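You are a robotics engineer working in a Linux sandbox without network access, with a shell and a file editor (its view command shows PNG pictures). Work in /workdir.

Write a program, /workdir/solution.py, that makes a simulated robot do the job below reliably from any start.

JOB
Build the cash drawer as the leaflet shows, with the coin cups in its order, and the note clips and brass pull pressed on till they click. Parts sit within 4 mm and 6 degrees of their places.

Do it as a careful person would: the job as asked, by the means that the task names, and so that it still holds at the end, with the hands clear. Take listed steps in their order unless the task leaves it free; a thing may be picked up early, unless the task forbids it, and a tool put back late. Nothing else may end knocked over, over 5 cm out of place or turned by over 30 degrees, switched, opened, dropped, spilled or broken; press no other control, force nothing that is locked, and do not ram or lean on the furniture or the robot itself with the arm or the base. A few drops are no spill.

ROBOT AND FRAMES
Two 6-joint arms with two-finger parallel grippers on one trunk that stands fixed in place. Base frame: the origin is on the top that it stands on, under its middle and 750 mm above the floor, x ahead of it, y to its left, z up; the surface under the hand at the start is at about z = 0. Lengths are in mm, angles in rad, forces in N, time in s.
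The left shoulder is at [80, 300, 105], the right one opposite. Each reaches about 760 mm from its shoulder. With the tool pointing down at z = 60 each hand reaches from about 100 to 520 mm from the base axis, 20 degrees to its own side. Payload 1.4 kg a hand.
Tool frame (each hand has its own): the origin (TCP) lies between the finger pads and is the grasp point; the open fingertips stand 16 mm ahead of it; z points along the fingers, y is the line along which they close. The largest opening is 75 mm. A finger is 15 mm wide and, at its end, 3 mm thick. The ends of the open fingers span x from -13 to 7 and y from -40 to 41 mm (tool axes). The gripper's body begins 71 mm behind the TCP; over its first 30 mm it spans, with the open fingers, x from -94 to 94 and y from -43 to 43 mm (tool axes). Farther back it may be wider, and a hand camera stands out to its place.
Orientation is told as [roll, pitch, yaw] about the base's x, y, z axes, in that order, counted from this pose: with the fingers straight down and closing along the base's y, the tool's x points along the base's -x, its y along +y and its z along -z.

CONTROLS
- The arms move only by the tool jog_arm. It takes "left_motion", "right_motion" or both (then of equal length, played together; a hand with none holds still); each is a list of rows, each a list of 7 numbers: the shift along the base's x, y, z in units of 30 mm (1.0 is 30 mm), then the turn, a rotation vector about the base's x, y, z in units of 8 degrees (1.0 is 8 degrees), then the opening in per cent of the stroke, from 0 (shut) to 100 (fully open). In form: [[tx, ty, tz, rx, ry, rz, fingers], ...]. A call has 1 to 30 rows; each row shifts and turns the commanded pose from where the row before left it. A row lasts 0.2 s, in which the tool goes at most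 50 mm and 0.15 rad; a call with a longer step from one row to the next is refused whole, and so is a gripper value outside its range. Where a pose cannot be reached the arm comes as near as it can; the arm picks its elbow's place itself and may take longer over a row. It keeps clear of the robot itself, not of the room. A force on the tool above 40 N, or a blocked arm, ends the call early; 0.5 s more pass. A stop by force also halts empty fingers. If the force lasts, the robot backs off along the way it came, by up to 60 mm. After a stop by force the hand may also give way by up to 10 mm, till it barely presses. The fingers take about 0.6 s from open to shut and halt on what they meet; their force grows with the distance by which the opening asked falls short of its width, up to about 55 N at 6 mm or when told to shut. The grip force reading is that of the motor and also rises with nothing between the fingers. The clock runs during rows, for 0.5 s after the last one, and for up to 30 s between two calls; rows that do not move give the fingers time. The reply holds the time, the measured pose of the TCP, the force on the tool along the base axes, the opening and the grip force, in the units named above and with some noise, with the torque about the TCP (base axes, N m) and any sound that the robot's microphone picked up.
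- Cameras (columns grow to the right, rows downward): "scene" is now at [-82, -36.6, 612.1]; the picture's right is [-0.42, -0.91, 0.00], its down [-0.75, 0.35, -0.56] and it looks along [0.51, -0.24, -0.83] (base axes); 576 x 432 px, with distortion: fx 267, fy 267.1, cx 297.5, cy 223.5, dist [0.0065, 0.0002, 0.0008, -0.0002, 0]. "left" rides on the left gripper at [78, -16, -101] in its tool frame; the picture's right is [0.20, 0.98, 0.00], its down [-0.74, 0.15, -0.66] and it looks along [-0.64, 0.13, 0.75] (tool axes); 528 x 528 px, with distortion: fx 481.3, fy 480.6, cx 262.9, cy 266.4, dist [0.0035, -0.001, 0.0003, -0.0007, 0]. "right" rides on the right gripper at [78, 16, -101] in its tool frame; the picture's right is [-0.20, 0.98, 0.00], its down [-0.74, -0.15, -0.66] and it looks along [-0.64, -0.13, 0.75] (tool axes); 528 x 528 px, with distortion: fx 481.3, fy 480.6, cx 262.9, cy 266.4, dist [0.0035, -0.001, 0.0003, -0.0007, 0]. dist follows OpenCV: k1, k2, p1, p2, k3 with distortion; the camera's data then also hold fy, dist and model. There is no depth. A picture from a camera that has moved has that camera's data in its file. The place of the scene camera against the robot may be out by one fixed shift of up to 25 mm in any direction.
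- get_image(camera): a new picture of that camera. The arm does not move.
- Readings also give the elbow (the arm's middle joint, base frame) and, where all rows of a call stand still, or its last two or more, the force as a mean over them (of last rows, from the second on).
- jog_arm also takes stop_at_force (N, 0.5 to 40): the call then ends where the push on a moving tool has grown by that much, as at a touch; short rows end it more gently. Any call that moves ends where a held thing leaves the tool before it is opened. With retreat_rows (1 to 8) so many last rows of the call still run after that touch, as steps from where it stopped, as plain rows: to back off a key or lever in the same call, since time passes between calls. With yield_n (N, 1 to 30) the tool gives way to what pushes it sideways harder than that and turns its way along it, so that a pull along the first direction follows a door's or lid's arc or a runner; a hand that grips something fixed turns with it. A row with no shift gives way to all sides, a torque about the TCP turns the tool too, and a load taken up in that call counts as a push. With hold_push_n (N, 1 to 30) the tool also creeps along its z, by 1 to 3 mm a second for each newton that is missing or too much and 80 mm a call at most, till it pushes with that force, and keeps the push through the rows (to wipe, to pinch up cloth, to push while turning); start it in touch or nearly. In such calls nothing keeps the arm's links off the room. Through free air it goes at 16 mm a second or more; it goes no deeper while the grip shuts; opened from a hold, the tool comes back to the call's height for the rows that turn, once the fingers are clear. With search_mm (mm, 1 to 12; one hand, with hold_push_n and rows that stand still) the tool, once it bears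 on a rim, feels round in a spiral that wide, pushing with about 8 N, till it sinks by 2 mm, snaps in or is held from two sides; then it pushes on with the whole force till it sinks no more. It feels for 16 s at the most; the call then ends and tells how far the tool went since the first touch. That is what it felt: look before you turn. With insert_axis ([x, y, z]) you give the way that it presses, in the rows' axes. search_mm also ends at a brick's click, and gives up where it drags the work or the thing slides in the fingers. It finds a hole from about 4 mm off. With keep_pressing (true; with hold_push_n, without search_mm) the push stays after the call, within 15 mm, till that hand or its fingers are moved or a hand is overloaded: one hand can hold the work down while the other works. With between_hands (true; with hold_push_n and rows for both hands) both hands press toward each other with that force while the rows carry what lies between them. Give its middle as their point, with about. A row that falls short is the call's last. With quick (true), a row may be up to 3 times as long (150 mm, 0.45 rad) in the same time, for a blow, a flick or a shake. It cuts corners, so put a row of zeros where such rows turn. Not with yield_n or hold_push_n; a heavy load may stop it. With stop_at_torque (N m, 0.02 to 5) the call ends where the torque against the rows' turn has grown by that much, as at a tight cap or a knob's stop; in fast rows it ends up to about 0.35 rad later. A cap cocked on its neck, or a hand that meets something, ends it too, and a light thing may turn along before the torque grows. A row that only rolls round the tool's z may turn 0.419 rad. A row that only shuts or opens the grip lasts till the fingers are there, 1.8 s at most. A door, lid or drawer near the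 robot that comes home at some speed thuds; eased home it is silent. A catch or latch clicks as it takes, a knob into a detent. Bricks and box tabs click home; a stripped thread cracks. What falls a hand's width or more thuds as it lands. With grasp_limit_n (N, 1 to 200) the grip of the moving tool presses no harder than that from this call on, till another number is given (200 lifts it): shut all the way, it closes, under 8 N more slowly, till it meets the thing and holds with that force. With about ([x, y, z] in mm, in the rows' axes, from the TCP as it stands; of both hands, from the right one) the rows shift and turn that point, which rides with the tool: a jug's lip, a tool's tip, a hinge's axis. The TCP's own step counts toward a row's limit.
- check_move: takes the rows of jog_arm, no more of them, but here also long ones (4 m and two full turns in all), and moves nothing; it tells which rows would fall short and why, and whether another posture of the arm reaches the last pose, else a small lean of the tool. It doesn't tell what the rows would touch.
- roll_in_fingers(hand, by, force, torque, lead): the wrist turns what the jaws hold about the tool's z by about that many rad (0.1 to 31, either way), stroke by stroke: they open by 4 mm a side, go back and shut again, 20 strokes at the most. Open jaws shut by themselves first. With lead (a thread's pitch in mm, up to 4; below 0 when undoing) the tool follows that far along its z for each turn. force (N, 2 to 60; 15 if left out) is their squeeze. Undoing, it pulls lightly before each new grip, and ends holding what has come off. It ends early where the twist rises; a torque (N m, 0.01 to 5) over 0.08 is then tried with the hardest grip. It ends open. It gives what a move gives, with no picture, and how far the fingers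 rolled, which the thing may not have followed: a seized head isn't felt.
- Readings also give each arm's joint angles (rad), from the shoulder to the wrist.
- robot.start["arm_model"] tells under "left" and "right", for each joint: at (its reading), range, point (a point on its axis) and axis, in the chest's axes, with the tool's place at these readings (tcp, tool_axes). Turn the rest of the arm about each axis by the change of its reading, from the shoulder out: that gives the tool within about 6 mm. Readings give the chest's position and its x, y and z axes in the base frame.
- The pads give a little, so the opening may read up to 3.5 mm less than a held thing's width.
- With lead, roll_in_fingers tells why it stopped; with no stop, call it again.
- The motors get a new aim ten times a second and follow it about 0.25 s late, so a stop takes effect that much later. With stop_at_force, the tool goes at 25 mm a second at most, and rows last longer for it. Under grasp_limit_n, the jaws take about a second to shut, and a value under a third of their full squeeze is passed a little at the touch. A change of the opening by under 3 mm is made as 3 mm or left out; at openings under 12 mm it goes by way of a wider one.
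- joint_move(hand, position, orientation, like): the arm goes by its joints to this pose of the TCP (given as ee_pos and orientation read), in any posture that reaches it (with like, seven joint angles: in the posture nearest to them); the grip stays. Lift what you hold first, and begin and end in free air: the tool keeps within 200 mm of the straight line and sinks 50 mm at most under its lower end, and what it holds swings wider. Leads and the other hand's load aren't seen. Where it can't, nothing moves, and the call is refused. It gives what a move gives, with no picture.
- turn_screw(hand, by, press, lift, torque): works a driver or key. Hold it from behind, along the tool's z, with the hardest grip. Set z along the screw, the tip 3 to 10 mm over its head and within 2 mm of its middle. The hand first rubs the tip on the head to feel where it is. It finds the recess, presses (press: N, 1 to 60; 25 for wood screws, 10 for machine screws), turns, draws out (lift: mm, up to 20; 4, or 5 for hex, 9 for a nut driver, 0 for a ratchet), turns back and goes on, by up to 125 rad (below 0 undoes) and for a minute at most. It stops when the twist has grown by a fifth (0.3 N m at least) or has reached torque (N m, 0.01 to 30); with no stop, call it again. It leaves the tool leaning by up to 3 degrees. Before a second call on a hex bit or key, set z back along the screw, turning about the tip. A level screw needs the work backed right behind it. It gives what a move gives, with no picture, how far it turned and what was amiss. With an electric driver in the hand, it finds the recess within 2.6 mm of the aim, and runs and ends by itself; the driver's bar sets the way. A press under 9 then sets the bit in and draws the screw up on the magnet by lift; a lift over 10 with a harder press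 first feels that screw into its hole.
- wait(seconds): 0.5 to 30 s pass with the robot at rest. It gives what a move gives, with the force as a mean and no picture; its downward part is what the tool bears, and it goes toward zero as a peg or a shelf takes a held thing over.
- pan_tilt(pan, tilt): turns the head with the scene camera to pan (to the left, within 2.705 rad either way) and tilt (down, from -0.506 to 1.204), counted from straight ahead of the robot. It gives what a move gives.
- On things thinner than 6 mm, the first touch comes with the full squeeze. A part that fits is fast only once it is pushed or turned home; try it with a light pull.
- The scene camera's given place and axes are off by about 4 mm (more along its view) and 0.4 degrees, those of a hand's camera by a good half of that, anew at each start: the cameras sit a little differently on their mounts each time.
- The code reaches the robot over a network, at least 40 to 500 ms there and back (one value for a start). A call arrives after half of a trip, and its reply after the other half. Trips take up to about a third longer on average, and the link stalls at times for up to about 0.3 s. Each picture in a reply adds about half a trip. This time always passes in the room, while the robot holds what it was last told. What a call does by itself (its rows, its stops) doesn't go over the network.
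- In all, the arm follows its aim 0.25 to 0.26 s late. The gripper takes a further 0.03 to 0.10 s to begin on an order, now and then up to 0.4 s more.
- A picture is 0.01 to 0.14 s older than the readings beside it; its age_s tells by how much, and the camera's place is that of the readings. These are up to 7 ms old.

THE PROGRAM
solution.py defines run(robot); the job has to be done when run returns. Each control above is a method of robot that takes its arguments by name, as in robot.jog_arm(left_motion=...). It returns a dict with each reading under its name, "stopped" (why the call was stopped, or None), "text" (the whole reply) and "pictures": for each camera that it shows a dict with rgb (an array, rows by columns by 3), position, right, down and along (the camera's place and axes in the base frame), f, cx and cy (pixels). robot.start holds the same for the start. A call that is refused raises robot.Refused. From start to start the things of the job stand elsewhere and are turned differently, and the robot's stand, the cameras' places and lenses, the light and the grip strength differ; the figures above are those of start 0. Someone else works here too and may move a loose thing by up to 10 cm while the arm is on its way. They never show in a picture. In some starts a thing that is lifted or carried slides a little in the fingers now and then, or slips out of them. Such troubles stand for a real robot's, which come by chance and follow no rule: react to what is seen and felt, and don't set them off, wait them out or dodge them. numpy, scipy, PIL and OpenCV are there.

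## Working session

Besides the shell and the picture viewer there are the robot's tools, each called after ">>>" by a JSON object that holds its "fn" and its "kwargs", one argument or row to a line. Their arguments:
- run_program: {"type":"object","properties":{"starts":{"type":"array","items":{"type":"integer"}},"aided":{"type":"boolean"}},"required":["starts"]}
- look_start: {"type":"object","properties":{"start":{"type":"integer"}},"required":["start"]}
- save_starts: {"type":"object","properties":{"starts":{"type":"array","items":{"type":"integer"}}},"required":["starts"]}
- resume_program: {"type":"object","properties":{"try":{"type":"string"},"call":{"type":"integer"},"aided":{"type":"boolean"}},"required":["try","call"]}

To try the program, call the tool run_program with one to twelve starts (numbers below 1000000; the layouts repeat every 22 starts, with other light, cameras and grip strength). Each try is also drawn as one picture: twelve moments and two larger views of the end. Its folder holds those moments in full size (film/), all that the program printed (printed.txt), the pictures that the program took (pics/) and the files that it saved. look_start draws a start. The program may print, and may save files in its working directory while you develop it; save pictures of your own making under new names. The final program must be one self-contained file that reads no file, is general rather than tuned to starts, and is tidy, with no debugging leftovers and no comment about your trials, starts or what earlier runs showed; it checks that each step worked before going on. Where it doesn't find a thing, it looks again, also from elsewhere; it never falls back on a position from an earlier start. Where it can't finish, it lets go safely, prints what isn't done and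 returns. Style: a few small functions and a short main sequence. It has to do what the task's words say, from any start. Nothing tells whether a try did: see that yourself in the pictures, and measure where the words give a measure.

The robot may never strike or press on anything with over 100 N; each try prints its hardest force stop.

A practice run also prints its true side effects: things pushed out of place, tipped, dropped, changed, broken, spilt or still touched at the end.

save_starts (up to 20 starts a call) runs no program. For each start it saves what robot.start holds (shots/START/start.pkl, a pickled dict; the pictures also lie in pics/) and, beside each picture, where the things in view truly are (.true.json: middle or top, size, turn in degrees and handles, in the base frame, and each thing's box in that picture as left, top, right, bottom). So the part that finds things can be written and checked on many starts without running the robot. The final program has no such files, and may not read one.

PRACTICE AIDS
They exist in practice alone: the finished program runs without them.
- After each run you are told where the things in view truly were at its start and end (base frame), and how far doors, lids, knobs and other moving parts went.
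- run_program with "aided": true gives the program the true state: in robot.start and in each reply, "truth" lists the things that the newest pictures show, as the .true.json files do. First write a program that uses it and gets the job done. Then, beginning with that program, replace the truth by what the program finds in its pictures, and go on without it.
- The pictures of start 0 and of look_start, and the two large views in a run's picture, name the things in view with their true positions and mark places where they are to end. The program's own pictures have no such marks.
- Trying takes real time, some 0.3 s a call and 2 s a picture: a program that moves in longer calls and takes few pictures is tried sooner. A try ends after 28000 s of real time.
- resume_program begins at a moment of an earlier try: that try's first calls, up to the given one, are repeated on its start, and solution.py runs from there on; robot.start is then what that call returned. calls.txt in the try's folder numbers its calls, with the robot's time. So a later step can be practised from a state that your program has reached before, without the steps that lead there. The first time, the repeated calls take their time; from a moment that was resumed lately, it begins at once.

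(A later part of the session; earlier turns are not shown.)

```bash
cd /workdir && cat src/g_planning.py src/i_main.py
```

```text
# ---------------------------------------------------------------- planning

PLAY_ROOM = 12
RELAY_COST, PASSING_COST = 5, 6
SKEWS = [pose(z=10) @ pose(roll=roll, yaw=yaw) @ pose(z=-10) for roll in (0, 9, -9) for yaw in (0, 12, -12)]


def tool_costs(world, part, T, options, lift=28, margin=0.02):
    """What each of some grasps costs each arm with the part at a pose; infinite if out of reach or blocked."""
    tools, widths = T @ np.array([grasp.pose for grasp in options]), np.array([grasp.width for grasp in options])
    slant, costs = np.degrees(np.arccos(np.clip(-tools[:, 2, 2], -1, 1))), np.full((2, len(options)), np.inf)
    for row, arm in zip(costs, world.arms):
        k = np.nonzero((slant < 62) & (norm(tools[:, :3, 3] - arm.points[1]) < 700))[0]
        if not len(k):
            continue
        q, miss = arm.solve(tools[k], margin=margin)
        others, misses = arm.solve(np.array([pose(z=lift) @ tools[k], tools[k] @ pose(z=-28)]), q, margin=margin)
        miss, gaps = np.maximum(miss, misses.max(0)), np.full(len(k), 6.0)
        for width, angles in itertools.product(set(widths[k]), (q, *others)):
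            left = np.nonzero((miss < 8) & (widths[k] == width) & (gaps > 0.5))[0]
            if len(left):
                gaps[left] = np.minimum(gaps[left], world.room(arm, angles[left], width + PLAY_ROOM, [part, arm.other]))
        stretch = np.maximum(0, 1.15 - others[0, :, 2]) / 0.22
        cramp = np.maximum(0, 1 - np.abs(np.array([q, *others])[..., None] - arm.limits).min((0, 2, 3)) / 0.12)
        row[k] = np.where((gaps > 0.5) & (miss < 8), miss + (6 - gaps) * 0.8 + stretch ** 2 + 1.5 * cramp ** 2, np.inf)
    return costs + (slant / 25) ** 2 / 2 + [grasp.cost / 2 for grasp in options]


def spot_costs(world, part, place, options):
    """As tool_costs for a spot on the table, which should not be close to the robot's own body."""
    feet = np.array([[0, 0]] + [arm.points[0, :2] for arm in world.arms])
    return tool_costs(world, part, place, options) + max(0, 200 - norm(feet - place[:2, 3]).min()) / 25


def picking_costs(world, part):
    """The costs of taking the part from where it lies, and for each grasp the skew with which to come at it."""
    options = part.kind.grasps
    costs = [tool_costs(world, part, part.pose, options)]
    if costs[0].min() > 3 and part not in world.boards:
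        costs += [2.5 + tool_costs(world, part, part.pose, [skewed(grasp, skew) for grasp in options]) for skew in SKEWS[1:]]
    costs = np.array(costs)
    for arm, failed in part.failed:
        costs[:, world.arms.index(arm)] += [4 / (1 + np.abs(grasp.pose - failed.pose)[:3, :3].sum()) for grasp in options]
    return costs.min(0), costs.argmin(0)


def skewed(grasp, skew):
    return SimpleNamespace(**{**vars(grasp), 'pose': grasp.pose @ skew})


def fitting_costs(world, part, goal):
    costs = tool_costs(world, part, world.case.pose @ goal, part.kind.grasps, part.kind.entry + 12, 0.03)
    return np.where([grasp.seats for grasp in part.kind.grasps], costs, np.inf)


def hand_gap(grasp, others):
    """The least gap between a hand in one grasp and a hand in each of some others."""
    fingers, gaps = finger_shape(round(grasp.width + PLAY_ROOM)), []
    for other in others:
        points = np.r_[finger_shape(round(other.width + PLAY_ROOM)).skin(7), HAND.skin(24)]
        points = apply(inv(grasp.pose) @ other.pose, points)
        gaps.append(min(fingers.gap(points).min(), HAND.gap(points).min()))
    return np.array(gaps)


@lru_cache(maxsize=None)
def change_costs(kind):
    """What it costs to get from each grasp of each arm to each other: nothing to keep it, more to pass the part over."""
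    seating = np.array([grasp.seats for grasp in kind.grasps])
    passing = np.full((len(seating),) * 2, np.inf)
    for k in np.nonzero(~seating)[0]:
        gaps = hand_gap(kind.grasps[k], list(itertools.compress(kind.grasps, seating)))
        passing[k, seating] = np.where(gaps > 6, PASSING_COST + (30 - gaps) / 6, np.inf)
    keeping = np.where(np.eye(len(seating)), 0, np.inf)
    return np.block([[keeping, passing], [passing, keeping]])


@lru_cache(maxsize=None)
def holding_out(arm):
    """Many postures in which an arm holds its hand out between the two arms, not upward."""
    random, found = np.random.default_rng(0), []
    for _ in range(20):
        q = random.uniform(*(arm.limits + [0.15, -0.15]).T, (20000, 6))
        T = arm.forward(q, raw=True)
        found.append(q[(np.abs(T[:, :3, 3] - [280, 0, 240]) < [130, 170, 90]).all(1) & (T[:, 2, 2] < 0)])
    return np.vstack(found)


def meeting(world, giver, given, grasp, count=None):
    """Joint angles at which an arm holds out a part so that the other gets it in a grasp; None if there are none."""
    taker, q = giver.other, holding_out(giver)[:count]
    T = giver.forward(q) @ inv(given) @ grasp.pose
    q, T = q[T[:, 2, 2] < 0], T[T[:, 2, 2] < 0]
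    if not len(q):
        return None
    taken, miss = taker.solve(np.array([T, T @ pose(z=-60)]), margin=0.12)
    ends = [np.linspace(*arm.links(angles).swapaxes(0, 1)[[1, 3]], 6, axis=1) for arm, angles in ((giver, q), (taker, taken[0]))]
    good = (miss.max(0) < 2) & (norm(ends[0][:, None] - ends[1][:, :, None]).min((1, 2)) > 150)
    costs = np.where(good, norm((np.array([q, taken[0]]) - giver.usual) * [0.5, 1, 1, 0.7, 1.5, 0.3]).sum(0), np.inf)
    for k in np.argsort(costs)[:min(20, good.sum())]:
        if min(world.room(giver, q[[k]], but=[taker]).min(), world.room(taker, taken[:, k], but=[giver]).min()) > 25:
            return q[k]


def free_places(world, part, count):
    """Poses on the table that is seen to be bare, the roomier ones first."""
    view, cell = world.overview, 5
    grid = np.stack(np.mgrid[0:520:cell, -700:700:cell, 5:6], -1)[:, :, 0].astype(float)
    shares = colour_shares(world, view)
    bare = view.lookup((shares['table'] + shares['wood'] + shares['pale']) * view.open, view.project(grid)) > 0.5
    for node, shape in world.things(part) + [(world.case, DRAWER)]:
        bare &= shape.gap(apply(inv(node.pose), grid)) > 3
    room = cv2.distanceTransform(np.pad(bare & on_table(world, grid), 1).astype(np.uint8), cv2.DIST_L2, 3) * cell
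    spots = grid[bare][world.random.integers(bare.sum(), size=3000)] * [1, 1, 0]
    rests = np.array(part.kind.rests)[world.random.integers(-2, len(part.kind.rests), size=len(spots)).clip(0)]
    places = from_twist(np.c_[spots, np.zeros((len(spots), 2)), world.random.uniform(-np.pi, np.pi, len(spots))]) @ rests
    rows, columns, _ = np.moveaxis(((apply(places, part.shape.skin(18)) - grid[0, 0]) / cell + 1.5).astype(int), -1, 0)
    gaps = room[rows.clip(0, len(room) - 1), columns.clip(0, room.shape[1] - 1)].min(1)
    order = np.argsort(world.random.uniform(0, 25, len(gaps)) - np.minimum(gaps, 45))
    return places[order[gaps[order] > 14]][:count]


def next_leg(world, part, aside=False):
    """The first leg of the cheapest way home, by spots on the table where needed or if the part is to be put `aside`.

    `takers` lists the other hand's grasps, the best first, if the part is to be passed over on this leg.
    """
    start, skews = picking_costs(world, part)
    end, change = fitting_costs(world, part, part.goal), change_costs(part.kind)
    least, places, costs = start.min() + end.min(), [None], [end.ravel()]
    if least == np.inf:
        raise Trouble('no grasp gets at it' if start.min() == np.inf else 'its place is out of reach')
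    start, held = start.reshape(-1, 1) + change, [np.full(end.size, np.inf)]
    onward = np.array([np.inf if aside else 0])
    spots = free_places(world, part, 240) if (start + costs[0] + onward).min() > least + RELAY_COST else []
    for first in range(0, len(spots), 20):
        for place in spots[first:first + 20]:
            places.append(place)
            costs.append(spot_costs(world, part, place, part.kind.grasps).ravel())
            held.append((costs[-1][:, None] + change).min(0))
        legs = np.array([(row + costs).min(1) for row in held]) + RELAY_COST
        rest = np.r_[0, legs[1:, 0]]
        for _ in range(3):
            rest = np.minimum(rest, (legs + rest).min(1))
        onward = np.r_[onward[0], rest[1:]]
        if ((start.min(0) + costs).min(1) + onward).min() < least + RELAY_COST + 3 + first / 12:
            break
    while True:
        totals = (start.min(0) + costs).min(1) + onward
        if totals.min() == np.inf:
            raise Trouble('no grasp takes it to its place')
        ways = (start + costs[totals.argmin()]).reshape(end.shape * 2)
        side, k, last, n = np.unravel_index(ways.argmin(), ways.shape)
        arm, options = world.arms[side], part.kind.grasps
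        if side == last or meeting(world, arm, options[k].pose, options[n], 400) is not None:
            takers = [options[n] for n in np.argsort(ways[side, k, last]) if last != side and ways[side, k, last, n] < np.inf]
            return SimpleNamespace(arm=arm, grasp=options[k], skew=SKEWS[skews[side, k]], takers=takers, place=places[totals.argmin()])
        start[side * len(options) + k, last * len(options) + n] = np.inf


def share_out_holes(world):
    """Gives each free hole to the clip that suits it, and puts the clips in order: the middle hole has least room."""
    clips = [clip for clip in world.clips if not clip.fitted]
    holes, costs = [clip.goal for clip in clips], []
    for clip in clips:
        held = (picking_costs(world, clip)[0].reshape(-1, 1) + change_costs(CLIP)).min(0)
        for hole in holes:
            end, there = fitting_costs(world, clip, hole).ravel(), apart(clip, clip.pose, world.case.pose @ hole) < 8
            costs.append(-99 if there else min((held + end).min(), held.min() + end.min() + RELAY_COST + 3, 99))
    for clip, k in zip(clips, linear_sum_assignment(np.reshape(costs, (len(clips), -1)))[1]):
        clip.goal = holes[k]
    world.clips.sort(key=lambda clip: abs(clip.goal[1, 3] - 1))


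def loose_parts(world, *but):
    return [part for part in world.parts if part.known and part.parent is None and not part.fitted and part not in but]


def in_the_way(world, part):
    """Loose parts that stand where the part is to go, or that it would hem in there."""
    found, goal = [], world.case.pose @ part.goal
    for other in loose_parts(world, part):
        gap = part.shape.gap(apply(inv(goal) @ other.pose, other.shape.skin(9)), 60.0).min()
        if gap < 8:
            found.append(other)
        elif gap < 60 and part in world.boards:
            now = picking_costs(world, other)[0].min()
            world.planned = [(SimpleNamespace(pose=goal), part.shape)]
            found += [other] * int(picking_costs(world, other)[0].min() > now + 3)
            world.planned = []
    return found


def hemming_in(world, part):
    """If no grasp gets at the part, the loose parts around it that can be moved, the nearest first."""
    gaps = {other: part.shape.gap(apply(inv(part.pose) @ other.pose, other.shape.skin(9)), 80.0).min() for other in loose_parts(world, part)}
    near = sorted((other for other in gaps if gaps[other] < 80), key=gaps.get)
    if not near or picking_costs(world, part)[0].min() < 9:
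        return []
    return [other for other in near if picking_costs(world, other)[0].min() < 9]


# ---------------------------------------------------------------- the job

def calibrate(world, arm):
    """Learns an arm's errors from pictures of the fixed things, taken from several sides."""
    marks = [(world.case, [x, y, 30]) for x in (70, -70) for y in (130, -130)]
    marks += [(world.rack, [0, 60, 30]), (world.rack, [-30, -60, 30]), (world.holder, [-30, -50, 30])]
    points = sorted((apply(body.pose, [point])[0] for body, point in marks), key=lambda point: norm(point - arm.points[0] - [220, 0, 0]))
    eyes, good, bad = [], 0, 0
    for point in points[:3] * 6:
        try:
            view = world.look([arm], point, 260 if good else 310, world.bodies, eyes, 18 if good > 1 else 29)
        except Trouble:
            continue
        eyes.append(arm.camera.pose[:3, 3])
        good, bad = (good + 1, 0) if world.orient(view) else (good, bad + 1)
        if good == 5:
            return
        if bad == 2:
            arm.forget()
            good = bad = 0
    raise Trouble(f'the {arm.side} arm could not be calibrated')


def get_ready(world):
    """Finds the station, calibrates the arms and finds every part."""
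    for arm in world.arms:
        arm.line(pose(-60, 0, 110) @ arm.pose, 30, free=True)
    find_station(world)
    for arm in world.arms[::-1]:
        calibrate(world, arm)
    for part in world.boards + [world.pull] + world.clips[::-1]:
        with suppress(Trouble):
            part.sure = confirm(world, part)
    for part in world.parts:
        if not part.sure:
            with suppress(Trouble):
                find(world, part)


def keep_track(world):
    """Looks over the table, and finds again whatever someone has moved."""
    view = world.look_from_above()
    for part in [part for part in world.parts if part.known and has_moved(world, view, part)]:
        part.fitted = False
        locate(world, part)


def carry(world, part, aside=False):
    """Takes a part one leg further: into the drawer, or to a spot on the table."""
    if not part.sure:
        locate(world, part)
    part.sure = False
    leg = next_leg(world, part, aside)
    pick(world, part, leg)
    if leg.takers:
        pass_over(world, leg.arm, leg.takers)
    if leg.place is None:
        fit_in(world, part.parent)
    else:
        set_down(world, part.parent, leg.place)


def advance(world, part):
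    """Does the next thing that the part needs."""
    if not part.sure:
        locate(world, part)
    elif not is_seated(world, part) or part.kind.clicks and not part.clicked:
        keep_track(world)
        others = in_the_way(world, part) or hemming_in(world, part)
        carry(world, others[0] if others else part, aside=bool(others))
    else:
        part.put(part.goal, spread([1, 1.5, 0.2, 0.2, 0.2, 1.5] if part.kind is CUP else [0.4, 0.6, 0.2, 0.1, 0.1, 0.1]), world.case)
        part.fitted = True


def install(world, parts):
    """Fits parts one after the other, and starts over with one whenever something goes wrong."""
    while not all(part.fitted for part in parts):
        if parts is world.clips and all(clip.sure for clip in parts):
            share_out_holes(world)
        part = next(part for part in parts if not part.fitted)
        part.patience -= 1
        if part.patience < 0:
            raise Trouble(f'the {part.name} cannot be fitted')
        try:
            advance(world, part)
        except Exception as trouble:
            print(f'{part.name}: {trouble}')
            part.patience -= 8 * isinstance(trouble, Lost)
            recover(world, part)


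def run(robot):
    world = World(robot)
    try:
        get_ready(world)
        install(world, world.boards)
        read_leaflet(world)
        for parts in world.cups, world.clips, [world.pull]:
            install(world, parts)
        keep_track(world)
        install(world, world.parts)
    except Trouble as trouble:
        print('Stopped:', trouble)
    with suppress(Trouble):
        world.park()
    missing = [part.name for part in world.parts if not part.fitted]
    print('Not fitted: ' + ', '.join(missing) if missing else 'The cash drawer is built.')
```

```bash
cd /workdir && cat src/h_handling.py; cat dev.py
```

```text
# ---------------------------------------------------------------- handling

PECKS = np.array([[np.cos(a), np.sin(a)] for a in np.arange(6) * np.pi / 3])
PECKS = np.r_[PECKS, PECKS[:, ::-1] * 1.75, [[0, 2.8], [0, -2.8], [2.1, 0], [-2.1, 0]]]
SEAT = 5  # a part that is blocked no higher than this is on its seat


def hold(arm, part, grasp):
    """Makes the part ride in the hand, square between the pads."""
    error = to_twist(inv(arm.pose) @ part.pose @ grasp.pose) * [1, 0, 1, 0, 1, 0]
    local = from_twist(error) @ inv(grasp.pose)
    part.put(local, spread([1.5, 0.3, 1.5, 0.7, 1.5, 0.5], inv(local)), arm)
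    arm.load, part.sure, part.clicked = part, False, False


def stand_off(world, arm, tool, least):
    """A tool pose drawn back at least so far, and till the fingers can open wide."""
    poses = tool @ np.array([pose(z=-least - more) for more in range(0, 51, 10)])
    q = arm.solve(poses, lever=60)[0]
    return poses[np.min([world.room(arm, q, opening) for opening in (35, 55, 75)], 0).clip(max=4).argmax()]


def come_over(world, arm, part, tool):
    """Brings the hand to just short of a pose on the part, and makes sure that the part is still there."""
    world.travel(arm, arm.solve(stand_off(world, arm, part.pose @ tool, 55), lever=60)[0])
    for _ in range(3):
        before = part.pose @ tool
        if not sees(world, world.snap(arm), part):
            raise Trouble('it is not where it was')
        if norm(to_twist(inv(before) @ part.pose @ tool) * [1, 1, 1, 60, 60, 60]) < 6:
            break
        arm.line(stand_off(world, arm, part.pose @ tool, 50))
    arm.line(stand_off(world, arm, part.pose @ tool, 30), 10, free=True)
    if not sees(world, world.snap(arm), part):
        raise Trouble('it is not where it was')


def grab(world, arm, part, grasp, skew=SKEWS[0]):
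    """Shuts a hand on the part. The grasp stays on the part's list of failed ones till the caller strikes it off."""
    tool = grasp.pose @ skew
    part.failed.append((arm, grasp))
    come_over(world, arm, part, tool)
    arm.open(grasp.width + PLAY_ROOM)
    arm.settle(stand_off(world, arm, part.pose @ tool, 30), 2.5)
    arm.line(part.pose @ tool, 10, free=True)
    arm.settle(part.pose @ tool)
    if norm((inv(part.pose @ tool) @ arm.pose)[:3, 3]) > 5:
        raise Trouble('the hand does not get to it')
    arm.open(0, grasp.squeeze)
    arm.grasp = grasp
    if not arm.grips():
        raise Trouble(f'the fingers shut to {arm.width} mm')
    hold(arm, part, grasp)


def pick(world, part, leg):
    """Takes the part and lifts it, right out of the drawer if it is in there. If it slides to the fingertips, it is put back."""
    arm, off, place = leg.arm, astray(world, part).mean(0), part.pose
    grab(world, arm, part, leg.grasp, leg.skew)
    arm.line(pose(z=max(28, (part.kind.entry + 10 - off[2]) * (norm(off[:2]) < 10))) @ arm.pose, 10, free=True)
    look_at_load(world, arm)
    if (part.local @ leg.grasp.pose)[2, 3] > 16:
        lower(world, arm, place)
        raise Trouble('it slid in the fingers')
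    part.failed.pop()


def pass_over(world, giver, options):
    """Hands the load to the other arm, in the first of some grasps that it can reach."""
    part = giver.load
    for grasp in options:
        angles = meeting(world, giver, inv(part.local), grasp)
        if angles is not None:
            world.travel(giver, angles)
            grab(world, giver.other, part, grasp)
            release(world, giver)
            look_at_load(world, giver.other)
            return part.failed.pop()
    raise Trouble('the hands cannot meet')


def release(world, arm, force=0, back=60):
    """Opens the hand, while it bears down with a force, and backs it away."""
    arm.load = None
    arm.push(force)
    arm.open(arm.width + PLAY_ROOM)
    arm.line(stand_off(world, arm, arm.pose, back), 12, free=True)
    arm.open(75)


def look_at_load(world, arm):
    """Measures how the held part lies in the fingers. That it has slid or swung is believed only if that clearly fits better."""
    part, view, kalman = arm.load, world.snap(arm), world.kalman
    world.orient(view)
    x, cov, best = kalman.x, kalman.cov, None
    for slide, twist in (0.3, 0.1), (4, 0.1), (10, 6):
        kalman.x, kalman.cov = x, cov.copy()
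        part.doubt(spread([slide, 0, slide, twist, slide, twist], inv(part.local)))
        share, weight = fit(view, [part])[part]
        if best is None or share > best.share + 0.025 and weight > 8:
            best = SimpleNamespace(share=share, weight=weight, state=(kalman.x, kalman.cov))
        if best.weight < 8 or slide > 1 and best.share > 0.7:
            break
    kalman.x, kalman.cov = best.state
    if best.share < 0.5 and best.weight > 8:
        raise Trouble('it does not show in the hand')


def lower(world, arm, place):
    """Lowers the held part onto a place just under it, lets go and looks at it."""
    part = arm.load
    arm.line(pose(z=-7) @ place @ inv(part.local), 5)
    error = to_twist(part.pose @ inv(place) @ pose(*place[:2, 3]))
    part.lay(pose(*error[:2], yaw=np.degrees(error[5])) @ pose(*-place[:2, 3]) @ place, [3, 3, 0.3, 0.3, 0.3, 3])
    release(world, arm)
    part.sure, part.failed = sees(world, world.snap(arm), part), []


def set_down(world, arm, place):
    world.travel(arm, arm.solve(pose(z=25) @ place @ inv(arm.load.local), lever=60)[0])
    look_at_load(world, arm)
    lower(world, arm, place)


def aim(world, part, x, y, z, roll=0):
    """The tool pose that holds the part so far off its place."""
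    return world.case.pose @ part.goal @ pose(x, y, z, roll) @ inv(part.local)


def astray(world, part):
    """How far the part's corners are off their places, along the case's axes."""
    return apply(inv(world.case.pose) @ part.pose, part.shape.corners) - apply(part.goal, part.shape.corners)


def offset(world, part):
    """How far the part is off its place: across on average, and upward at its highest corner."""
    off = astray(world, part)
    return np.r_[off[:, :2].mean(0), off[:, 2].max()]


def step_down(world, arm, spot, depth=9):
    """Tries to lower the held part, level, by a step. Boards swing easily, so they are watched all the way."""
    part, before = arm.load, offset(world, arm.load)
    arm.line(aim(world, part, *spot - 0.6 * np.clip(before[:2] - spot, -1.5, 1.5), before[2] - depth), 3)
    if part in world.boards or offset(world, part)[2] > before[2] - depth + 4:
        look_at_load(world, arm)
    return offset(world, part)


def peck(world, arm, spot, height):
    """Lifts the held part off what blocks it at a height, and lowers it again at another spot."""
    over = aim(world, arm.load, *spot, height + 2.5)
    arm.line(over, 3)
    arm.settle(over, 0.7)
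    return step_down(world, arm, spot, offset(world, arm.load)[2] - height + 7)


def downhill(world, part):
    """A step towards the lower side of a part that is held up at the other."""
    return np.clip((inv(world.case.pose) @ part.pose)[:2, 2] * np.ptp(part.shape.corners, axis=0)[:2] / 2, -3, 3)


def has_swung(arm):
    return turn_between(inv(arm.grasp.pose), arm.load.local) > 16


def work_in(world, arm, until=-np.inf):
    """Lowers the held part, and feels about for the way on wherever it is blocked. Returns the height reached."""
    part, shift = arm.load, np.zeros(2)
    height = offset(world, part)[2]
    while height > until:
        way = np.array([part.kind.slack[int(height < part.kind.entry - 8)], 0])
        off, shift = step_down(world, arm, way + shift), shift * 0.6
        if off[2] > height - 3:
            pecks = PECKS * part.kind.stride
            height, pecks = off[2], list(pecks[np.argsort(norm(pecks - downhill(world, part)))])
            off = step_down(world, arm, off[:2], 11) if height > SEAT else off
            while off[2] > height - 3:
                if off[2] < SEAT or not pecks or has_swung(arm):
                    return off[2]
                off = peck(world, arm, way + shift + pecks.pop(0), height)
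            shift = off[:2] - way
        height = off[2]
    return height


def wedge_in(world, arm):
    """Dips one bottom edge of a held cup beside its neighbour, if it has one, and shoves that aside with it."""
    part = arm.load
    side = sum(np.sign(gap) for gap in [cup.goal[1, 3] - part.goal[1, 3] for cup in world.cups if cup.fitted] if abs(gap) < 45)
    if not side or work_in(world, arm, 52) > 52:
        return
    for roll in 12, 8:
        steps = (-4, 42, roll), (-4, 29, roll), (4, 29, roll), (-1, 19, 0)
        tools = np.array([aim(world, part, CUP.slack[1], side * y, z, -side * lean) for y, z, lean in steps])
        q, miss = arm.solve(tools, arm.q)
        if miss.max() < 1 and world.room(arm, q, but=[part]).min() > 2:
            for tool in tools:
                arm.line(tool, 3)
            return


def press(arm):
    """Presses down ever harder, till something clicks."""
    with suppress(Stopped):
        for force in range(8, 41, 4):
            if not arm.clicked:
                arm.push(force)


def line_up(world, arm):
    """Holds the part just over its way in."""
    part = arm.load
    for height in 20, 8:
        arm.line(aim(world, part, part.kind.slack[0], 0, part.kind.entry + height), 4, free=True)
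        look_at_load(world, arm)
    arm.settle(aim(world, part, part.kind.slack[0], 0, part.kind.entry + 7), 1.0)


def fit_in(world, arm):
    """Works the held part into its place in the case, lets go and looks at it.

    A board that has swung in the fingers, but is well inside its slots, is left to slide down by itself.
    """
    part, arm.clicked = arm.load, False
    world.travel(arm, arm.solve(aim(world, part, 0, 0, part.kind.entry + 28), lever=60)[0])
    for last_try in False, False, True:
        line_up(world, arm)
        if part.kind is CUP:
            wedge_in(world, arm)
        height = work_in(world, arm)
        inside = height < SEAT or has_swung(arm) and part in world.boards and height < part.kind.entry - 10
        if inside and norm(offset(world, part)[:2]) < 6:
            break
        if last_try or has_swung(arm):
            raise Trouble('it does not go in')
    if part.kind.clicks:
        press(arm)
    world.case.doubt(spread([0.6, 0.6, 0, 0, 0, 0.2]))
    part.put(part.goal, spread([3, 3, max(1, height / 2), 0.5, 0.5, 0.5]), world.case)
    release(world, arm, 9 * part.kind.clicks)
    part.clicked = arm.clicked
    part.sure = sees(world, world.snap(arm), part) and is_seated(world, part)


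def is_seated(world, part):
    """Whether the part is seen at its place; heights are seen less well than the rest."""
    return norm(astray(world, part) * [1, 1, 0.7]).max() < 4 + 2 * part.clicked


def put_away(world, arm):
    """Lifts what a hand holds clear of the drawer and sets it down: on the table, else across the case's walls."""
    part = arm.load
    places, held = list(free_places(world, part, 60)), skewed(arm.grasp, inv(part.local @ arm.grasp.pose))
    costs = [spot_costs(world, part, place, [held])[world.arms.index(arm), 0] for place in places]
    if part.kind in (BACK, RAIL, FRONT):
        places.append(world.case.pose @ pose(-0.25 * part.goal[0, 3], 0, part.kind.entry) @ part.goal)
        costs.append(99)
    if min(costs, default=np.inf) == np.inf:
        raise Trouble('there is no room to put it down')
    arm.line(pose(z=np.clip(80 - apply(part.pose, part.shape.corners)[:, 2].min(), 0, 75)) @ arm.pose, 6)
    set_down(world, arm, places[np.argmin(costs)])


def recover(world, part):
    """Frees the hands after a mishap, an empty one first."""
    for arm in sorted(world.arms, key=lambda arm: arm.load is not None):
        if arm.load:
            with suppress(Trouble):
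                arm.push()
                put_away(world, arm)
        if arm.load:
            arm.load.lay(arm.load.pose, [10, 10, 10, 5, 5, 5])
        if arm.load or not world.is_parked(arm):
            with suppress(Trouble):
                release(world, arm, back=50 * (arm.pose[2, 3] < 100 or arm.other.load is not None))
    part.sure = False
"""development wrapper: logging, checkpoints, truth"""
import os
os.environ.setdefault('OPENBLAS_NUM_THREADS','1')
import sys,pickle,time,io,copy,numpy as np,cv2
import sol
from sol import *
np.set_printoptions(precision=2,suppress=True,linewidth=200)
REG={id(v):k for k,v in vars(sol).items() if k.isupper() and isinstance(v,(Kind,Shape))}
REG.update({id(g):'%s.grasps[%d]'%(k,i) for k,v in vars(sol).items() if k.isupper() and hasattr(v,'grasps') for i,g in enumerate(v.grasps)})
REG.update({id(v.shape):k+'.shape' for k,v in vars(sol).items() if k.isupper() and hasattr(v,'grasps')})
T0,CAP=time.time(),5400
class TimeUp(BaseException): pass
class Proxy:
    def __init__(s,robot,n=0): s._r=robot; s.start=robot.start; s.Refused=robot.Refused; s.n=n; s.truth=robot.start.get('truth'); s.t=0; s.pic=None
    def __getattr__(s,k):
        f=getattr(s._r,k)
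        def g(**kw):
            if time.time()-T0>CAP or os.path.exists('/workdir/stop') or os.path.exists('stop'): raise TimeUp()
            try: r=f(**kw)
            except s.Refused as e: print('   REFUSED',k,s.n,e); s.n+=1; raise
            s.n+=1
            if isinstance(r,dict):
                if r.get('truth'): s.truth=r['truth']; s.truthn=s.n if k=='get_image' else 0
                s.t=r.get('time_s',s.t)
                if k=='get_image': s.pic=r['pictures'][kw['camera']]; s.picn=s.n; s.cam=kw['camera']
                elif k in('jog_arm','joint_move'):
                    extra=[l for l in r['text'].split('\n') if l and not l.startswith(('left_','right_','left j','right j','chest','head','time_s'))]
                    if extra: print('   [%d] %s'%(s.n,' / '.join(extra)[:300]))
            return r
        return g
View.__getstate__=lambda s:{**vars(s),'maps':{}}
class P(pickle.Pickler):
    def persistent_id(s,o):
        if isinstance(o,Proxy): return 'robot'
        return REG.get(id(o))
def dump(o,f):
    with open(f,'wb') as h: P(h).dump(o)
def load(f,robot=None):
    class U(pickle.Unpickler):
        def persistent_load(s,k): return robot if k=='robot' else eval(k,vars(sol))
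    return U(open(f,'rb')).load()
def overlay(view,bodies=None,scale=1):
    im=cv2.resize(view.rgb,None,fx=scale,fy=scale,interpolation=cv2.INTER_CUBIC)
    m=cv2.resize(view.open,None,fx=scale,fy=scale,interpolation=cv2.INTER_NEAREST)==0; im[m]=im[m]//2+[40,0,0]
    bodies=bodies or [n for n,_ in view.scene if isinstance(n,Body) and n.known]
    if bodies:
        o=view.outline(bodies,piece=8)
        for uv,t,w,b in zip(o.pixels,o.along,o.weight,o.body):
            p,q=[tuple(np.round(((uv+k*t*.55+.5)*scale-.5)*16).astype(int)) for k in(-1,1)]
            cv2.line(im,p,q,(0,255,0) if bodies[b].sure else (255,0,255),1,cv2.LINE_AA,4)
    return im if view.size[0]!=view.size[1] else im[::-1,::-1]
S=SimpleNamespace(world=None,quiet=False)
_fit,_snap=sol.fit,World.snap
def snap(self,arm=None):
    v=_snap(self,arm); r=self.robot
    if isinstance(r,Proxy):
        pic=dict(r.pic); pic['rgb']=cv2.imencode('.png',pic['rgb'])[1]; v.n=r.n
        keep,self.overview=self.overview,None; dump((self,arm,pic),'v%04d.pkl'%r.n); self.overview=keep
    return v
def fit(view,bodies,*a,**k):
    t=time.time(); before=view.camera.pose; loc={b:b.local for b in bodies}; out=_fit(view,bodies,*a,**k)
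    d=to_twist(inv(before)@view.camera.pose); n=getattr(view,'n',0)
    def moved(b):
        e=to_twist(inv(loc[b])@b.local); return '' if norm(e[:3])<.5 and norm(e[3:])<.01 else ' d%.1f/%.1f'%(norm(e[:3]),np.degrees(norm(e[3:])))
    if not S.quiet: print('  fit %d cam %.1fmm %.2fdeg %.1fs '%(n,norm(d[:3]),np.degrees(norm(d[3:])),time.time()-t)+', '.join('%s %.2f/%d%s'%(b.name[:7],s,w,moved(b)) for b,(s,w) in out.items() if w>1))
    if n and S.quiet!=2: cv2.imwrite('o%04d.jpg'%n,overlay(view)[...,::-1],[1,92])
    return out
sol.fit=fit; World.snap=snap
def replay(f):
    """world and view as they were when the picture was taken"""
    class R:
        def get_image(s,camera): return {'pictures':{camera:pic}}
    w,arm,pic=load(f,R()); pic['rgb']=cv2.imdecode(pic['rgb'],1)
    return w,arm,_snap(w,arm)
def checkpoint(w,tag,extra=None):
    dump((w,extra),'ck%04d.pkl'%w.robot.n); print('CHECKPOINT',tag,w.robot.n,'t=%.0f'%w.robot.t)
def resume(robot,run,n):
    w,e=load('/workdir/runs/%s/ck%04d.pkl'%(run,n),Proxy(robot,n)); S.world=w
    return w,e
def show(T):
    return '(%.1f %.1f %.1f | %.2f %.2f %.2f)'%(*T[:3,3],*Rotation.from_matrix(T[:3,:3]).as_euler('xyz',degrees=True))
def calib(a):
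    x=a.kalman.x; print(' ',a.side,'b',x[a.shift],'d',np.degrees(x[a.offset]),'k',x[a.scale]*100,'mount',x[a.camera.slots]*[1,1,1,57,57,57])
def truth_pose(t):
    T=pose(*t['centre'],yaw=t['yaw']+90); n=t['name']
    if 'cup' in n: return T@pose(z=-27)
    if 'clip' in n: return T@pose(39,0,17.5)
    if 'pull' in n: return T@pose(6.2,0,7)
    if 'divider' in n: return T@pose(yaw=-90)
    return T
def seed(w,things):
    """places from the truth"""
    by=lambda k:[t for t in things if k in t['name']]
    d=min(by('divider'),key=lambda t:t['centre'][0])['centre']; cx,cy=d[0]+69,d[1]+345
    w.jig.lay(pose(cx,cy),[.01,.01,.01,0,0,0]); w.case.lay(pose(cx,cy),[.1,.1,.01,0,0,.02],w.jig); w.rack.lay(pose(cx+21,cy-345),[3,3,.01,0,0,.5]); w.holder.lay(pose(cx+127,cy+315),[3,3,.01,0,0,.5])
    w.leaflet.lay(pose(cx+180,cy-240),[1,1,0,0,0,1])
    for b,t in zip(w.boards,by('back')+by('rail')+by('divider')+by('front')):
        b.lay(truth_pose(t),[.7,2,.1,.1,1,.3],w.rack if abs(t['centre'][1]-cy+345)<10 and t['centre'][0]>cx-100 else None)
    for b,t in list(zip(w.cups,by('cup')))+list(zip(w.clips,by('clip')))+list(zip([w.pull],by('pull'))):
        T=truth_pose(t)
        if b.kind is CLIP and t['centre'][2]<16: T=pose(*t['centre'],yaw=t['yaw']+90)@pose(roll=90)@pose(39,0,17.5)
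        b.lay(T,[4,4,.3,.3,.3,4])
    for b in w.bodies: b.sure=b.known

LOG=[]
_follow=Arm.follow
def follow(a,way,speed=40,force=np.zeros(3),still=1,free=False):
    q0=a.q
    try: out=_follow(a,way,speed,force,still,free)
    except Trouble: print('FOLLOW FAILED from',q0,'to',way[-1],'at',a.q,'cmd',a.command,show(a.pose)); raise
    return out
Arm.follow=follow
def wrap(name,before=None,after=None):
    f=getattr(sol,name)
    def g(*a,**k):
        if before: before(*a,**k)
        out=f(*a,**k)
        if after: after(out,*a,**k)
        return out
    setattr(sol,name,g); globals()[name]=g
def off(w,p): return show(inv(w.case.pose@p.goal)@p.pose) if p.goal is not None else ''
def at(w): return '[%d]'%w.robot.n if isinstance(w.robot,Proxy) else ''
KEY={'back board':'back','cross rail':'rail','oak front':'front','brass pull':'pull','note clip':'clip','divider':'divider'}
def err(w,p):
    '''truth minus estimate, from the newest picture'''
    r=w.robot
    if not getattr(r,'truth',None) or getattr(r,'truthn',0)!=r.n: return ''
    ts=[t for t in r.truth if KEY.get(p.name,'cup') in t['name']]
    if not ts: return 'T none'
    t=min(ts,key=lambda t:norm(t['centre']-p.middle)); yaw=np.degrees(np.arctan2(p.pose[1,0],p.pose[0,0]))-(0 if p.kind is DIVIDER else 90)
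    return 'T(%.1f %.1f %.1f|%.0f t%d) C(%.1f %.1f)'%(*(t['centre']-p.middle),(t['yaw']-yaw+90)%180-90,t['tilt'],w.case.pose[0,3]-339,(w.case.pose[1,3]+40)%50-25)
def timed(name,say):
    f=getattr(sol,name)
    def g(*a,**k):
        t=time.time(); out=f(*a,**k); print(say(out,*a,**k),'%.0fs'%(time.time()-t)); return out
    setattr(sol,name,g); globals()[name]=g
def tilt(T): return np.degrees(np.arccos(np.clip(-T[2,2],-1,1)))
timed('next_leg',lambda l,w,p,aside=False:'LEG %s %s %s grasp %d tilt %.0f skew %d -> %s'%(p.name,'ASIDE'*aside,l.arm.side,[g is l.grasp for g in p.kind.grasps].index(True),tilt(p.pose@l.grasp.pose),[s is l.skew for s in SKEWS].index(True),'PASS '*bool(l.takers)+('home tilt %.0f'%tilt(w.case.pose@p.goal@(l.takers+[l.grasp])[0].pose) if l.place is None else show(l.place))))
wrap('look_at_load',None,lambda o,w,a:print('   in hand',at(w),show(a.load.local@a.grasp.pose),'off',off(w,a.load),err(w,a.load)))
wrap('hold',lambda a,p,g:print(' hold',at(a),'width',a.width,show(inv(p.pose@g.pose)@a.pose)))
wrap('work_in',None,lambda o,w,a,u=0:print('   WORKED to %.1f'%o,at(w),off(w,a.load)))
wrap('step_down',None,lambda o,w,a,s,d=9:print('   step',at(w),s,'top %.1f'%o[2],off(w,a.load),'F %.0f %.0f %.0f'%tuple(a.force),err(w,a.load)))
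wrap('wedge_in',None,lambda o,w,a:print('   wedged',at(w),off(w,a.load),'F %.0f %.0f %.0f'%tuple(a.force)))
wrap('peck',lambda w,a,s,h:print('   peck',at(w),s))
wrap('come_over',None,lambda o,w,a,p,t:print('   over',at(w),err(w,p)))
wrap('find',lambda w,p:print('find',p.name,at(w)),lambda o,w,p:print('FOUND',p.name,at(w),show(p.pose)))
wrap('calibrate',None,lambda o,w,a:calib(a))
wrap('locate',lambda w,p:print('locate',p.name,at(w)),lambda o,w,p:print('LOCATED',p.name,at(w),show(p.pose)))
wrap('confirm',None,lambda o,w,p:o or print(' NOT CONFIRMED',p.name,at(w)))
wrap('examine',lambda w,p,x,e:print(' examine',x,at(w)))
import traceback
wrap('recover',lambda w,p:(isinstance(sys.exc_info()[1],(Trouble,type(None))) or traceback.print_exc(file=sys.stdout),print('RECOVER',at(w),[(a.side,a.width,bool(a.load)) for a in w.arms]),dump((w,None),'tr%04d.pkl'%w.robot.n)))
wrap('pass_over',lambda w,a,o:print('PASS',at(w)),lambda r,w,a,o:print('PASSED',at(w),a.q,a.other.q))
wrap('meeting',None,lambda q,w,a,T,g,c=None:c or print('  meeting grasp %d %s'%([x is g for x in a.load.kind.grasps].index(True),q)))
wrap('read_leaflet',None,lambda o,w:(setattr(w,'read',True),print('LEAFLET',[c.colour for c in sorted(w.cups,key=lambda c:-c.goal[1,3])],at(w))))
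wrap('has_moved',None,lambda o,w,v,p:o and print('HAS MOVED',p.name,at(w)))
wrap('get_ready',None,lambda o,w:checkpoint(w,'ready'))
wrap('advance',None,lambda o,w,p:p.fitted and checkpoint(w,'FITTED '+p.name))
wrap('fit_in',lambda w,a:setattr(S,'p',a.load),lambda o,w,a:print(' PLACED',at(w),S.p.sure,S.p.clicked,off(w,S.p),'%.1f'%norm(astray(w,S.p)).max(),err(w,S.p)))
_wp=sol.weigh_poses
def weigh_poses(w,v,p,*a):
    q=S.quiet; S.quiet=2
    try: tr=_wp(w,v,p,*a)
    finally: S.quiet=q
    if tr and not q:
        second=max([x.score for x in tr if apart(p,x.pose,tr[0].pose)>10],default=0)
        print('  weigh %d %.2f/%d score %d rival %d'%(getattr(v,'n',0),tr[0].share,tr[0].weight,tr[0].score,second),show(tr[0].pose),'' if looks_right(w,v,p,tr[0].pose) else 'COLOUR')
    return tr
sol.weigh_poses=weigh_poses
_tp=sol.try_pose
def try_pose(*a,**k):
    q=S.quiet; S.quiet=2
    try: return _tp(*a,**k)
    finally: S.quiet=q
sol.try_pose=try_pose
_push=Arm.push
def push(a,force=0):
    _push(a,force)
    if force: print('   press',at(a),force,off(S.world,a.load) if a.load else show(a.pose),'F',a.force)
Arm.push=push
_travel=World.travel
def travel(w,a,goal,**k):
    try: return _travel(w,a,goal,**k)
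    except Trouble as e:
        print('TRAVEL FAILED',e,at(w),a.side,a.q,show(a.pose),'->',goal,show(a.forward(goal)),'room',w.room(a,np.array([a.q,goal])))
        if isinstance(w.robot,Proxy): dump((w,a,goal),'travel%d.pkl'%w.robot.n)
        raise
World.travel=travel
_init=World.__init__
def init(w,r): _init(w,r); S.world=w
World.__init__=init
def main(robot):
    import traceback
    out=sys.stdout; sys.stdout=open('log.txt','w',buffering=1); t0=time.time()
    try:
        if os.path.exists('/workdir/from.txt'):
            r,f=[l.split() for l in open('/workdir/from.txt') if l.split()[0].split('start')[1]==os.getcwd().split('start')[1].split('_')[0]][0]; robot=Proxy(robot,int(f[2:])); w,_=load('/workdir/runs/%s/%s.pkl'%(r,f),robot); S.world=w
            sol.World=lambda r:(setattr(sol,'World',World),w)[1]; sol.get_ready=lambda w:0
            for b in w.bodies: b.patience=26
            if f[:2]=='tr': recover(w,[p for p in w.parts if not p.fitted][0])
            if hasattr(w,'read'): sol.read_leaflet=lambda w:0
        else: robot=Proxy(robot)
        if os.path.exists('/workdir/hook.py'): exec(open('/workdir/hook.py').read(),globals())
        sol.run(robot)
    except TimeUp: print('TIME UP')
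    except Exception: traceback.print_exc(file=sys.stdout)
    print('END t=%.0f calls=%d real=%.0f cpu=%.0f'%(robot.t,robot.n,time.time()-t0,time.process_time()))
    sys.stdout=out; print(''.join(open('log.txt').readlines()[-2:]))
```

```bash
cd /workdir && cat hook.py; cat lg.sh; ls runs | tail -30; grep -v '^  fit' runs/041_start8/log.txt | cut -c1-220 | head -120
```

```text
START=int(os.getcwd().split('start')[1]); D=SimpleNamespace(armed=False,done=False,rnd=np.random.default_rng(START))
def target(w): return w.boards[START%5]
_pick=sol.pick
def pick(w,p,leg):
    _pick(w,p,leg)
    if p is target(w) and not D.done: D.armed=True
sol.pick=pick
_send=Arm.send
def send(a,commands,**o):
    if D.armed and a.load and len(commands)>6:
        D.armed=False; D.done=True; r=int(D.rnd.integers(1,min(13,len(commands)-2))); load,a.load=a.load,None
        _send(a,commands[:r]); g=a.grip; a.grip=(a.width+10)/.75; _send(a,commands[r:r+2]); a.grip=g; _send(a,[a.command]*3); a.load=load
        print('DROPPED',load.name,'row',r,'of',len(commands),show(load.pose),'width',a.width); raise Trouble('it slipped out of the fingers')
    return _send(a,commands,**o)
Arm.send=send
_rec=sol.recover
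def recover(w,p):
    before=w.overview
    _rec(w,p)
    if not D.done: return
    dump((w,before),'drop.pkl'); last=p.middle; p.known=False; eyes=[]
    v=look_at(w,p,np.minimum(last,[1e9,1e9,45]),eyes); print('VIEW last',v.n); w.orient(v,p)
    v=w.look_from_above(); print('VIEW head',v.n)
    ts=[t for t in w.robot.truth if {'back board':'back','cross rail':'rail','oak front':'front'}.get(p.name,'divider') in t['name']]
    others=[b for b in w.boards if b is not p]
    ts=[t for t in ts if min(norm(t['centre']-b.middle) for b in others)>8]
    c=np.array(ts[0]['centre']) if ts else last
    print('TRUTH',ts); eyes=[]
    for k in range(4):
        v=look_at(w,p,c,eyes); print('VIEW',v.n); w.orient(v,p)
    print('TRUTH',[t for t in w.robot.truth if any(k in t['name'] for k in('back','rail','front','divider'))])
    raise TimeUp()
sol.recover=recover
# usage: lg.sh RUN [pattern-to-drop]
grep -v "^  fit\|^$\|^locate\|   in hand\|\] aim \|   press \|^ hold\|CHECKPOINT\|${2:-zzzz}" runs/$1/log.txt | cut -c1-${3:-150}
035_start36
035_start4
035_start40
036_start3
037_start3
038_start25
038_start44
038_start51
038_start53
038_start54
038_start57
038_start59
038_start60
038_start61
038_start63
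038_start64
039_start60
040_start60
041_start0
041_start1
041_start12
041_start13
041_start2
041_start3
041_start30
041_start4
041_start5
041_start6
041_start7
041_start8
  right b [-9.43  3.29 -5.53] d [-0.2  -0.08 -0.67 -1.31  0.85 -2.59] k [-0.2   1.04  0.01 -0.59  0.12 -0.01] mount [1.15 2.34 2.45 0.01 0.13 0.01]
  left b [ 5.91 -4.22 -1.27] d [0.94 0.16 0.32 0.83 3.51 1.14] k [ 0.03 -0.68 -0.    0.03  0.09  0.14] mount [ 1.07  2.91  0.79 -0.21  0.13 -0.  ]
 NOT CONFIRMED note clip [54]
find red cup [56]
 examine [299.59  47.57  15.  ] [61]
  weigh 63 0.76/117 score 115 rival 102 (292.6 45.8 -1.0 | -0.90 -0.90 5.99) 
  weigh 65 0.78/120 score 125 rival 108 (292.2 47.7 -0.5 | 0.53 -0.75 5.31) 
FOUND red cup [65] (291.8 47.5 -0.0 | 0.18 -0.22 5.36)
find green cup [65]
 examine [215.01 113.23  15.  ] [69]
  weigh 71 0.73/125 score 119 rival 96 (205.8 114.0 -1.5 | -0.38 1.25 -29.49) 
FOUND green cup [71] (207.4 113.3 -0.1 | -0.09 0.26 -29.49)
find blue cup [71]
 examine [320.73 124.81  15.  ] [75]
  weigh 77 0.74/114 score 119 rival 101 (319.5 121.3 -3.3 | -1.92 0.41 99.03) 
FOUND blue cup [77] (317.8 121.6 -0.5 | -0.45 -0.00 99.23)
find yellow cup [77]
 examine [  80.57 -101.41   15.  ] [81]
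  weigh 84 0.73/80 score 73 rival 61 (56.0 -82.2 -0.3 | 1.20 -2.98 117.97) 
  weigh 86 0.69/114 score 96 rival 83 (55.9 -85.0 -1.7 | 1.06 -1.06 117.10) 
FOUND yellow cup [86] (57.3 -85.0 -0.1 | 0.19 -0.34 117.38)
find black cup [86]
 examine [160.85 -38.64  15.  ] [91]
  weigh 93 0.63/117 score 88 rival 64 (155.4 -35.8 -1.5 | -0.64 0.17 -120.76) 
FOUND black cup [93] (155.4 -36.9 -0.3 | -0.21 0.05 -120.61)
find white cup [93]
 examine [249.27 208.35  15.  ] [97]
  weigh 99 0.73/125 score 116 rival 107 (243.7 206.2 0.7 | 1.01 -0.47 62.77) 
  weigh 101 0.75/119 score 107 rival 72 (243.8 206.4 0.7 | 0.98 -1.16 62.84) 
FOUND white cup [101] (243.7 206.0 0.0 | 0.30 -0.40 62.83)
find note clip [101]
 examine [440.78 167.38  22.4 ] [101]
  weigh 103 0.30/26 score -16 rival -135 (478.3 164.0 26.0 | 2.47 14.40 8.84) COLOUR
  weigh 105 0.41/50 score -2 rival -49 (477.0 162.1 42.7 | -2.21 6.12 3.30) COLOUR
 examine [126.42 209.76  15.  ] [109]
  weigh 112 0.54/33 score 11 rival 11 (124.3 222.1 11.2 | 89.01 7.91 12.69) 
  weigh 114 0.76/59 score 27 rival 11 (101.7 199.0 18.6 | 90.66 -4.01 143.45) 
  weigh 116 0.78/53 score 27 rival 9 (134.8 207.1 14.6 | -89.07 -0.69 63.81) 
  weigh 119 0.75/69 score 34 rival 18 (135.7 207.2 14.5 | -91.06 -1.24 64.09) 
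FOUND note clip [119] (136.6 207.4 13.1 | -90.11 -0.06 63.70)
CHECKPOINT ready 119 t=355
LEG back board  right grasp 21 tilt 0 skew 0 -> home tilt 0 1s
   over [128] T(8.3 -0.2 -0.3|1 t0) C(-5.6 1.0)
 hold [133] width 11.7 (0.0 0.7 0.3 | -0.17 -0.13 -0.17)
   in hand [135] (0.1 -0.1 -0.0 | 1.40 0.48 0.13) off (-43.0 -344.8 19.6 | 0.56 1.69 0.04) T(9.1 -0.7 -0.6|1 t1) C(-5.6 1.0)
   [136] stopped in row 4 (right hand): the held thing left the tool; the commanded pose is now the measured one
FOLLOW FAILED from [-0.65  0.61  1.25  1.32  1.56  0.97] to [0.23 0.44 1.27 1.44 1.57 1.85] at [-0.65  0.53  1.07  1.48  1.55  0.99] cmd [-0.65  0.53  1.07  1.48  1.55  0.99] (383.4 -506.9 143.6 | 175.05 3.33 88.73)
TRAVEL FAILED the right arm was stopped: stopped in row 4 (right hand): the held thing left the tool; the commanded pose is now the measured one [136] right [-0.65  0.53  1.07  1.48  1.55  0.99] (383.4 -506.9 143.6 | 175
back board: the right arm was stopped: stopped in row 4 (right hand): the held thing left the tool; the commanded pose is now the measured one
RECOVER [136] [('left', 75.0, False), ('right', 0.0, True)]
FOLLOW FAILED from [-0.65  0.53  1.07  1.48  1.55  0.99] to [-0.65  0.53  1.07  1.48  1.55  0.99] at [-0.65  0.52  1.07  1.47  1.55  0.98] cmd [-0.65  0.52  1.07  1.48  1.55  0.99] (382.9 -507.0 143.5 | 175.05 3.28 88.73
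locate back board [141]
 NOT CONFIRMED back board [145]
find back board [145]
 examine [ 384.09 -527.75   45.  ] [145]
  weigh 147 0.66/99 score 31 rival 11 (383.9 -524.4 118.8 | -1.90 -6.46 -0.69) 
  weigh 149 0.57/36 score 37 rival 37 (331.3 -801.4 41.8 | -2.09 -4.99 102.36) 
 examine [ 394.81 -750.73   15.  ] [153]
  weigh 155 0.61/106 score 92 rival 86 (390.9 -794.7 35.5 | 0.21 -9.72 89.65) 
  weigh 157 0.63/45 score 62 rival 56 (533.3 -847.6 45.2 | -3.20 -4.85 102.21) 
 examine [513.67 -55.1   15.  ] [157]
  weigh 159 0.50/72 score 22 rival 21 (628.2 -91.5 28.0 | -0.23 5.33 -89.66) 
  weigh 161 0.46/56 score 26 rival 25 (577.6 -1.7 7.4 | 32.70 -86.33 113.64) 
 examine [504.87  16.2   15.  ] [161]
  weigh 163 0.00/0 score 6 rival 6 (384.1 -527.8 124.8 | -2.59 0.31 -0.58) 
  weigh 165 0.35/70 score 25 rival 25 (560.8 -84.8 2.7 | -147.20 -89.66 169.50) 
  weigh 167 0.64/8 score 20 rival 20 (398.1 -876.8 33.7 | 0.58 0.94 139.94) 
  weigh 176 0.54/41 score 19 rival 16 (517.5 -9.1 37.9 | -3.92 2.92 -8.62) 
  weigh 178 0.52/31 score 18 rival 17 (519.3 29.5 31.3 | 3.46 3.74 12.64) 
  weigh 192 0.44/10 score 32 rival 32 (68.9 -812.4 28.2 | -2.28 -1.90 121.61) 
  weigh 194 0.55/87 score 25 rival 22 (259.5 -759.8 36.8 | -3.26 3.63 117.33) 
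  weigh 196 0.57/40 score 17 rival 15 (553.3 -41.0 21.9 | 125.82 -89.43 -169.96) 
  weigh 198 0.56/34 score 21 rival 18 (560.3 -17.7 18.3 | 34.46 -82.37 122.78) 
  weigh 207 0.61/21 score 19 rival 18 (-88.2 3.7 25.3 | 0.07 2.63 4.60) 
  weigh 213 0.67/15 score 14 rival 13 (-147.4 -403.4 28.2 | -1.07 3.14 141.43) 
  weigh 217 0.40/29 score -4 rival -6 (470.1 234.8 19.2 | -0.14 -0.65 9.77) 
  weigh 219 0.63/12 score 20 rival 20 (551.9 -168.2 30.2 | 1.21 0.20 19.35) 
  weigh 228 0.56/70 score 20 rival 10 (395.0 213.1 30.0 | -3.34 8.73 179.39) 
back board: it is nowhere to be seen
RECOVER [232] [('left', 75.0, False), ('right', 74.8, False)]
locate back board [236]
find back board [236]
 examine [509.84  13.22  15.  ] [241]
  weigh 243 0.48/58 score 14 rival 13 (658.5 -109.4 26.7 | 3.66 1.11 -93.09) 
  weigh 245 0.45/113 score 47 rival 31 (496.2 -61.8 27.3 | 1.44 -0.58 0.88) 
 examine [514.1  -54.92  15.  ] [245]
  weigh 247 0.33/148 score -4 rival -8 (557.2 11.2 0.3 | -0.43 88.28 145.29) 
  weigh 249 0.47/75 score 33 rival 32 (602.4 -7.2 6.3 | -107.61 -88.84 -124.67) 
 examine [208.93 270.52  15.  ] [249]
  weigh 257 0.42/34 score 35 rival 32 (497.5 46.3 27.1 | 0.58 1.57 -0.09) 
  weigh 265 0.46/33 score 32 rival 29 (548.0 -123.4 23.2 | 0.53 -0.41 24.36) 
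  weigh 267 0.31/9 score -14 rival -14 (411.4 -19.0 33.1 | 1.93 -1.05 51.97) 
  weigh 269 0.46/87 score 39 rival 36 (494.8 44.7 27.9 | 1.94 3.89 176.96) 
  weigh 282 0.41/35 score 18 rival 18 (593.8 2.7 9.0 | -42.52 86.47 101.64) 
  weigh 284 0.41/38 score 3 rival 1 (600.9 41.1 31.9 | 4.02 0.91 100.27) 
  weigh 305 0.53/15 score 7 rival 7 (-298.6 -579.4 8.4 | 163.48 85.03 42.65) 
  weigh 311 0.80/4 score 9 rival 9 (-371.5 330.4 26.2 | -0.05 -0.18 35.32) 
  weigh 319 0.55/10 score 31 rival 30 (82.1 -821.3 31.5 | -0.65 -0.80 125.39) 
  weigh 322 0.00/0 score 5 rival 5 (190.2 -849.1 32.0 | 0.00 0.00 170.00) 
  weigh 324 0.61/31 score -3 rival -4 (333.6 -788.3 1.4 | -54.50 -88.81 -38.01) 
back board: it is nowhere to be seen
RECOVER [331] [('left', 75.0, False), ('right', 74.8, False)]
locate back board [335]
find back board [335]
 examine [509.82  13.1   15.  ] [339]
  weigh 341 0.59/49 score 12 rival 11 (563.8 -83.7 8.5 | -101.23 -84.24 -36.84) 
  weigh 343 0.56/114 score 55 rival 52 (502.1 70.4 21.4 | 0.55 0.38 -0.45) 
 examine [514.03 -55.07  15.  ] [343]
  weigh 345 0.56/81 score 43 rival 43 (519.6 40.7 30.9 | -3.35 -1.13 -176.09) 
 examine [209.02 273.23  15.  ] [347]
  weigh 358 0.42/33 score 35 rival 31 (497.5 45.3 27.3 | 1.30 2.05 0.74) 
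  weigh 366 0.53/20 score 27 rival 26 (600.7 -86.4 7.0 | -8.10 -87.30 67.42) 
  weigh 368 0.39/6 score -13 rival -14 (413.1 -23.1 29.8 | 2.84 0.81 54.03) 
  weigh 370 0.43/84 score 32 rival 28 (518.0 34.9 5.3 | -44.76 -88.38 42.67) 
  weigh 383 0.36/32 score 19 rival 18 (536.5 11.9 30.3 | -1.95 -0.56 159.45) 
  weigh 385 0.60/15 score 14 rival 14 (631.5 29.3 5.1 | 179.48 -88.45 -76.34) 
  weigh 406 0.55/15 score 7 rival 7 (-297.0 -590.1 8.8 | 14.09 -86.43 -140.15) 
  weigh 420 0.54/15 score 29 rival 29 (83.2 -789.1 23.7 | -1.07 -0.54 101.39) 
  weigh 423 0.43/10 score -5 rival -5 (190.1 -826.2 6.1 | 129.17 86.71 -62.72) 
  weigh 425 0.57/37 score 4 rival -1 (329.8 -782.8 5.8 | 29.26 88.46 117.87) 
```

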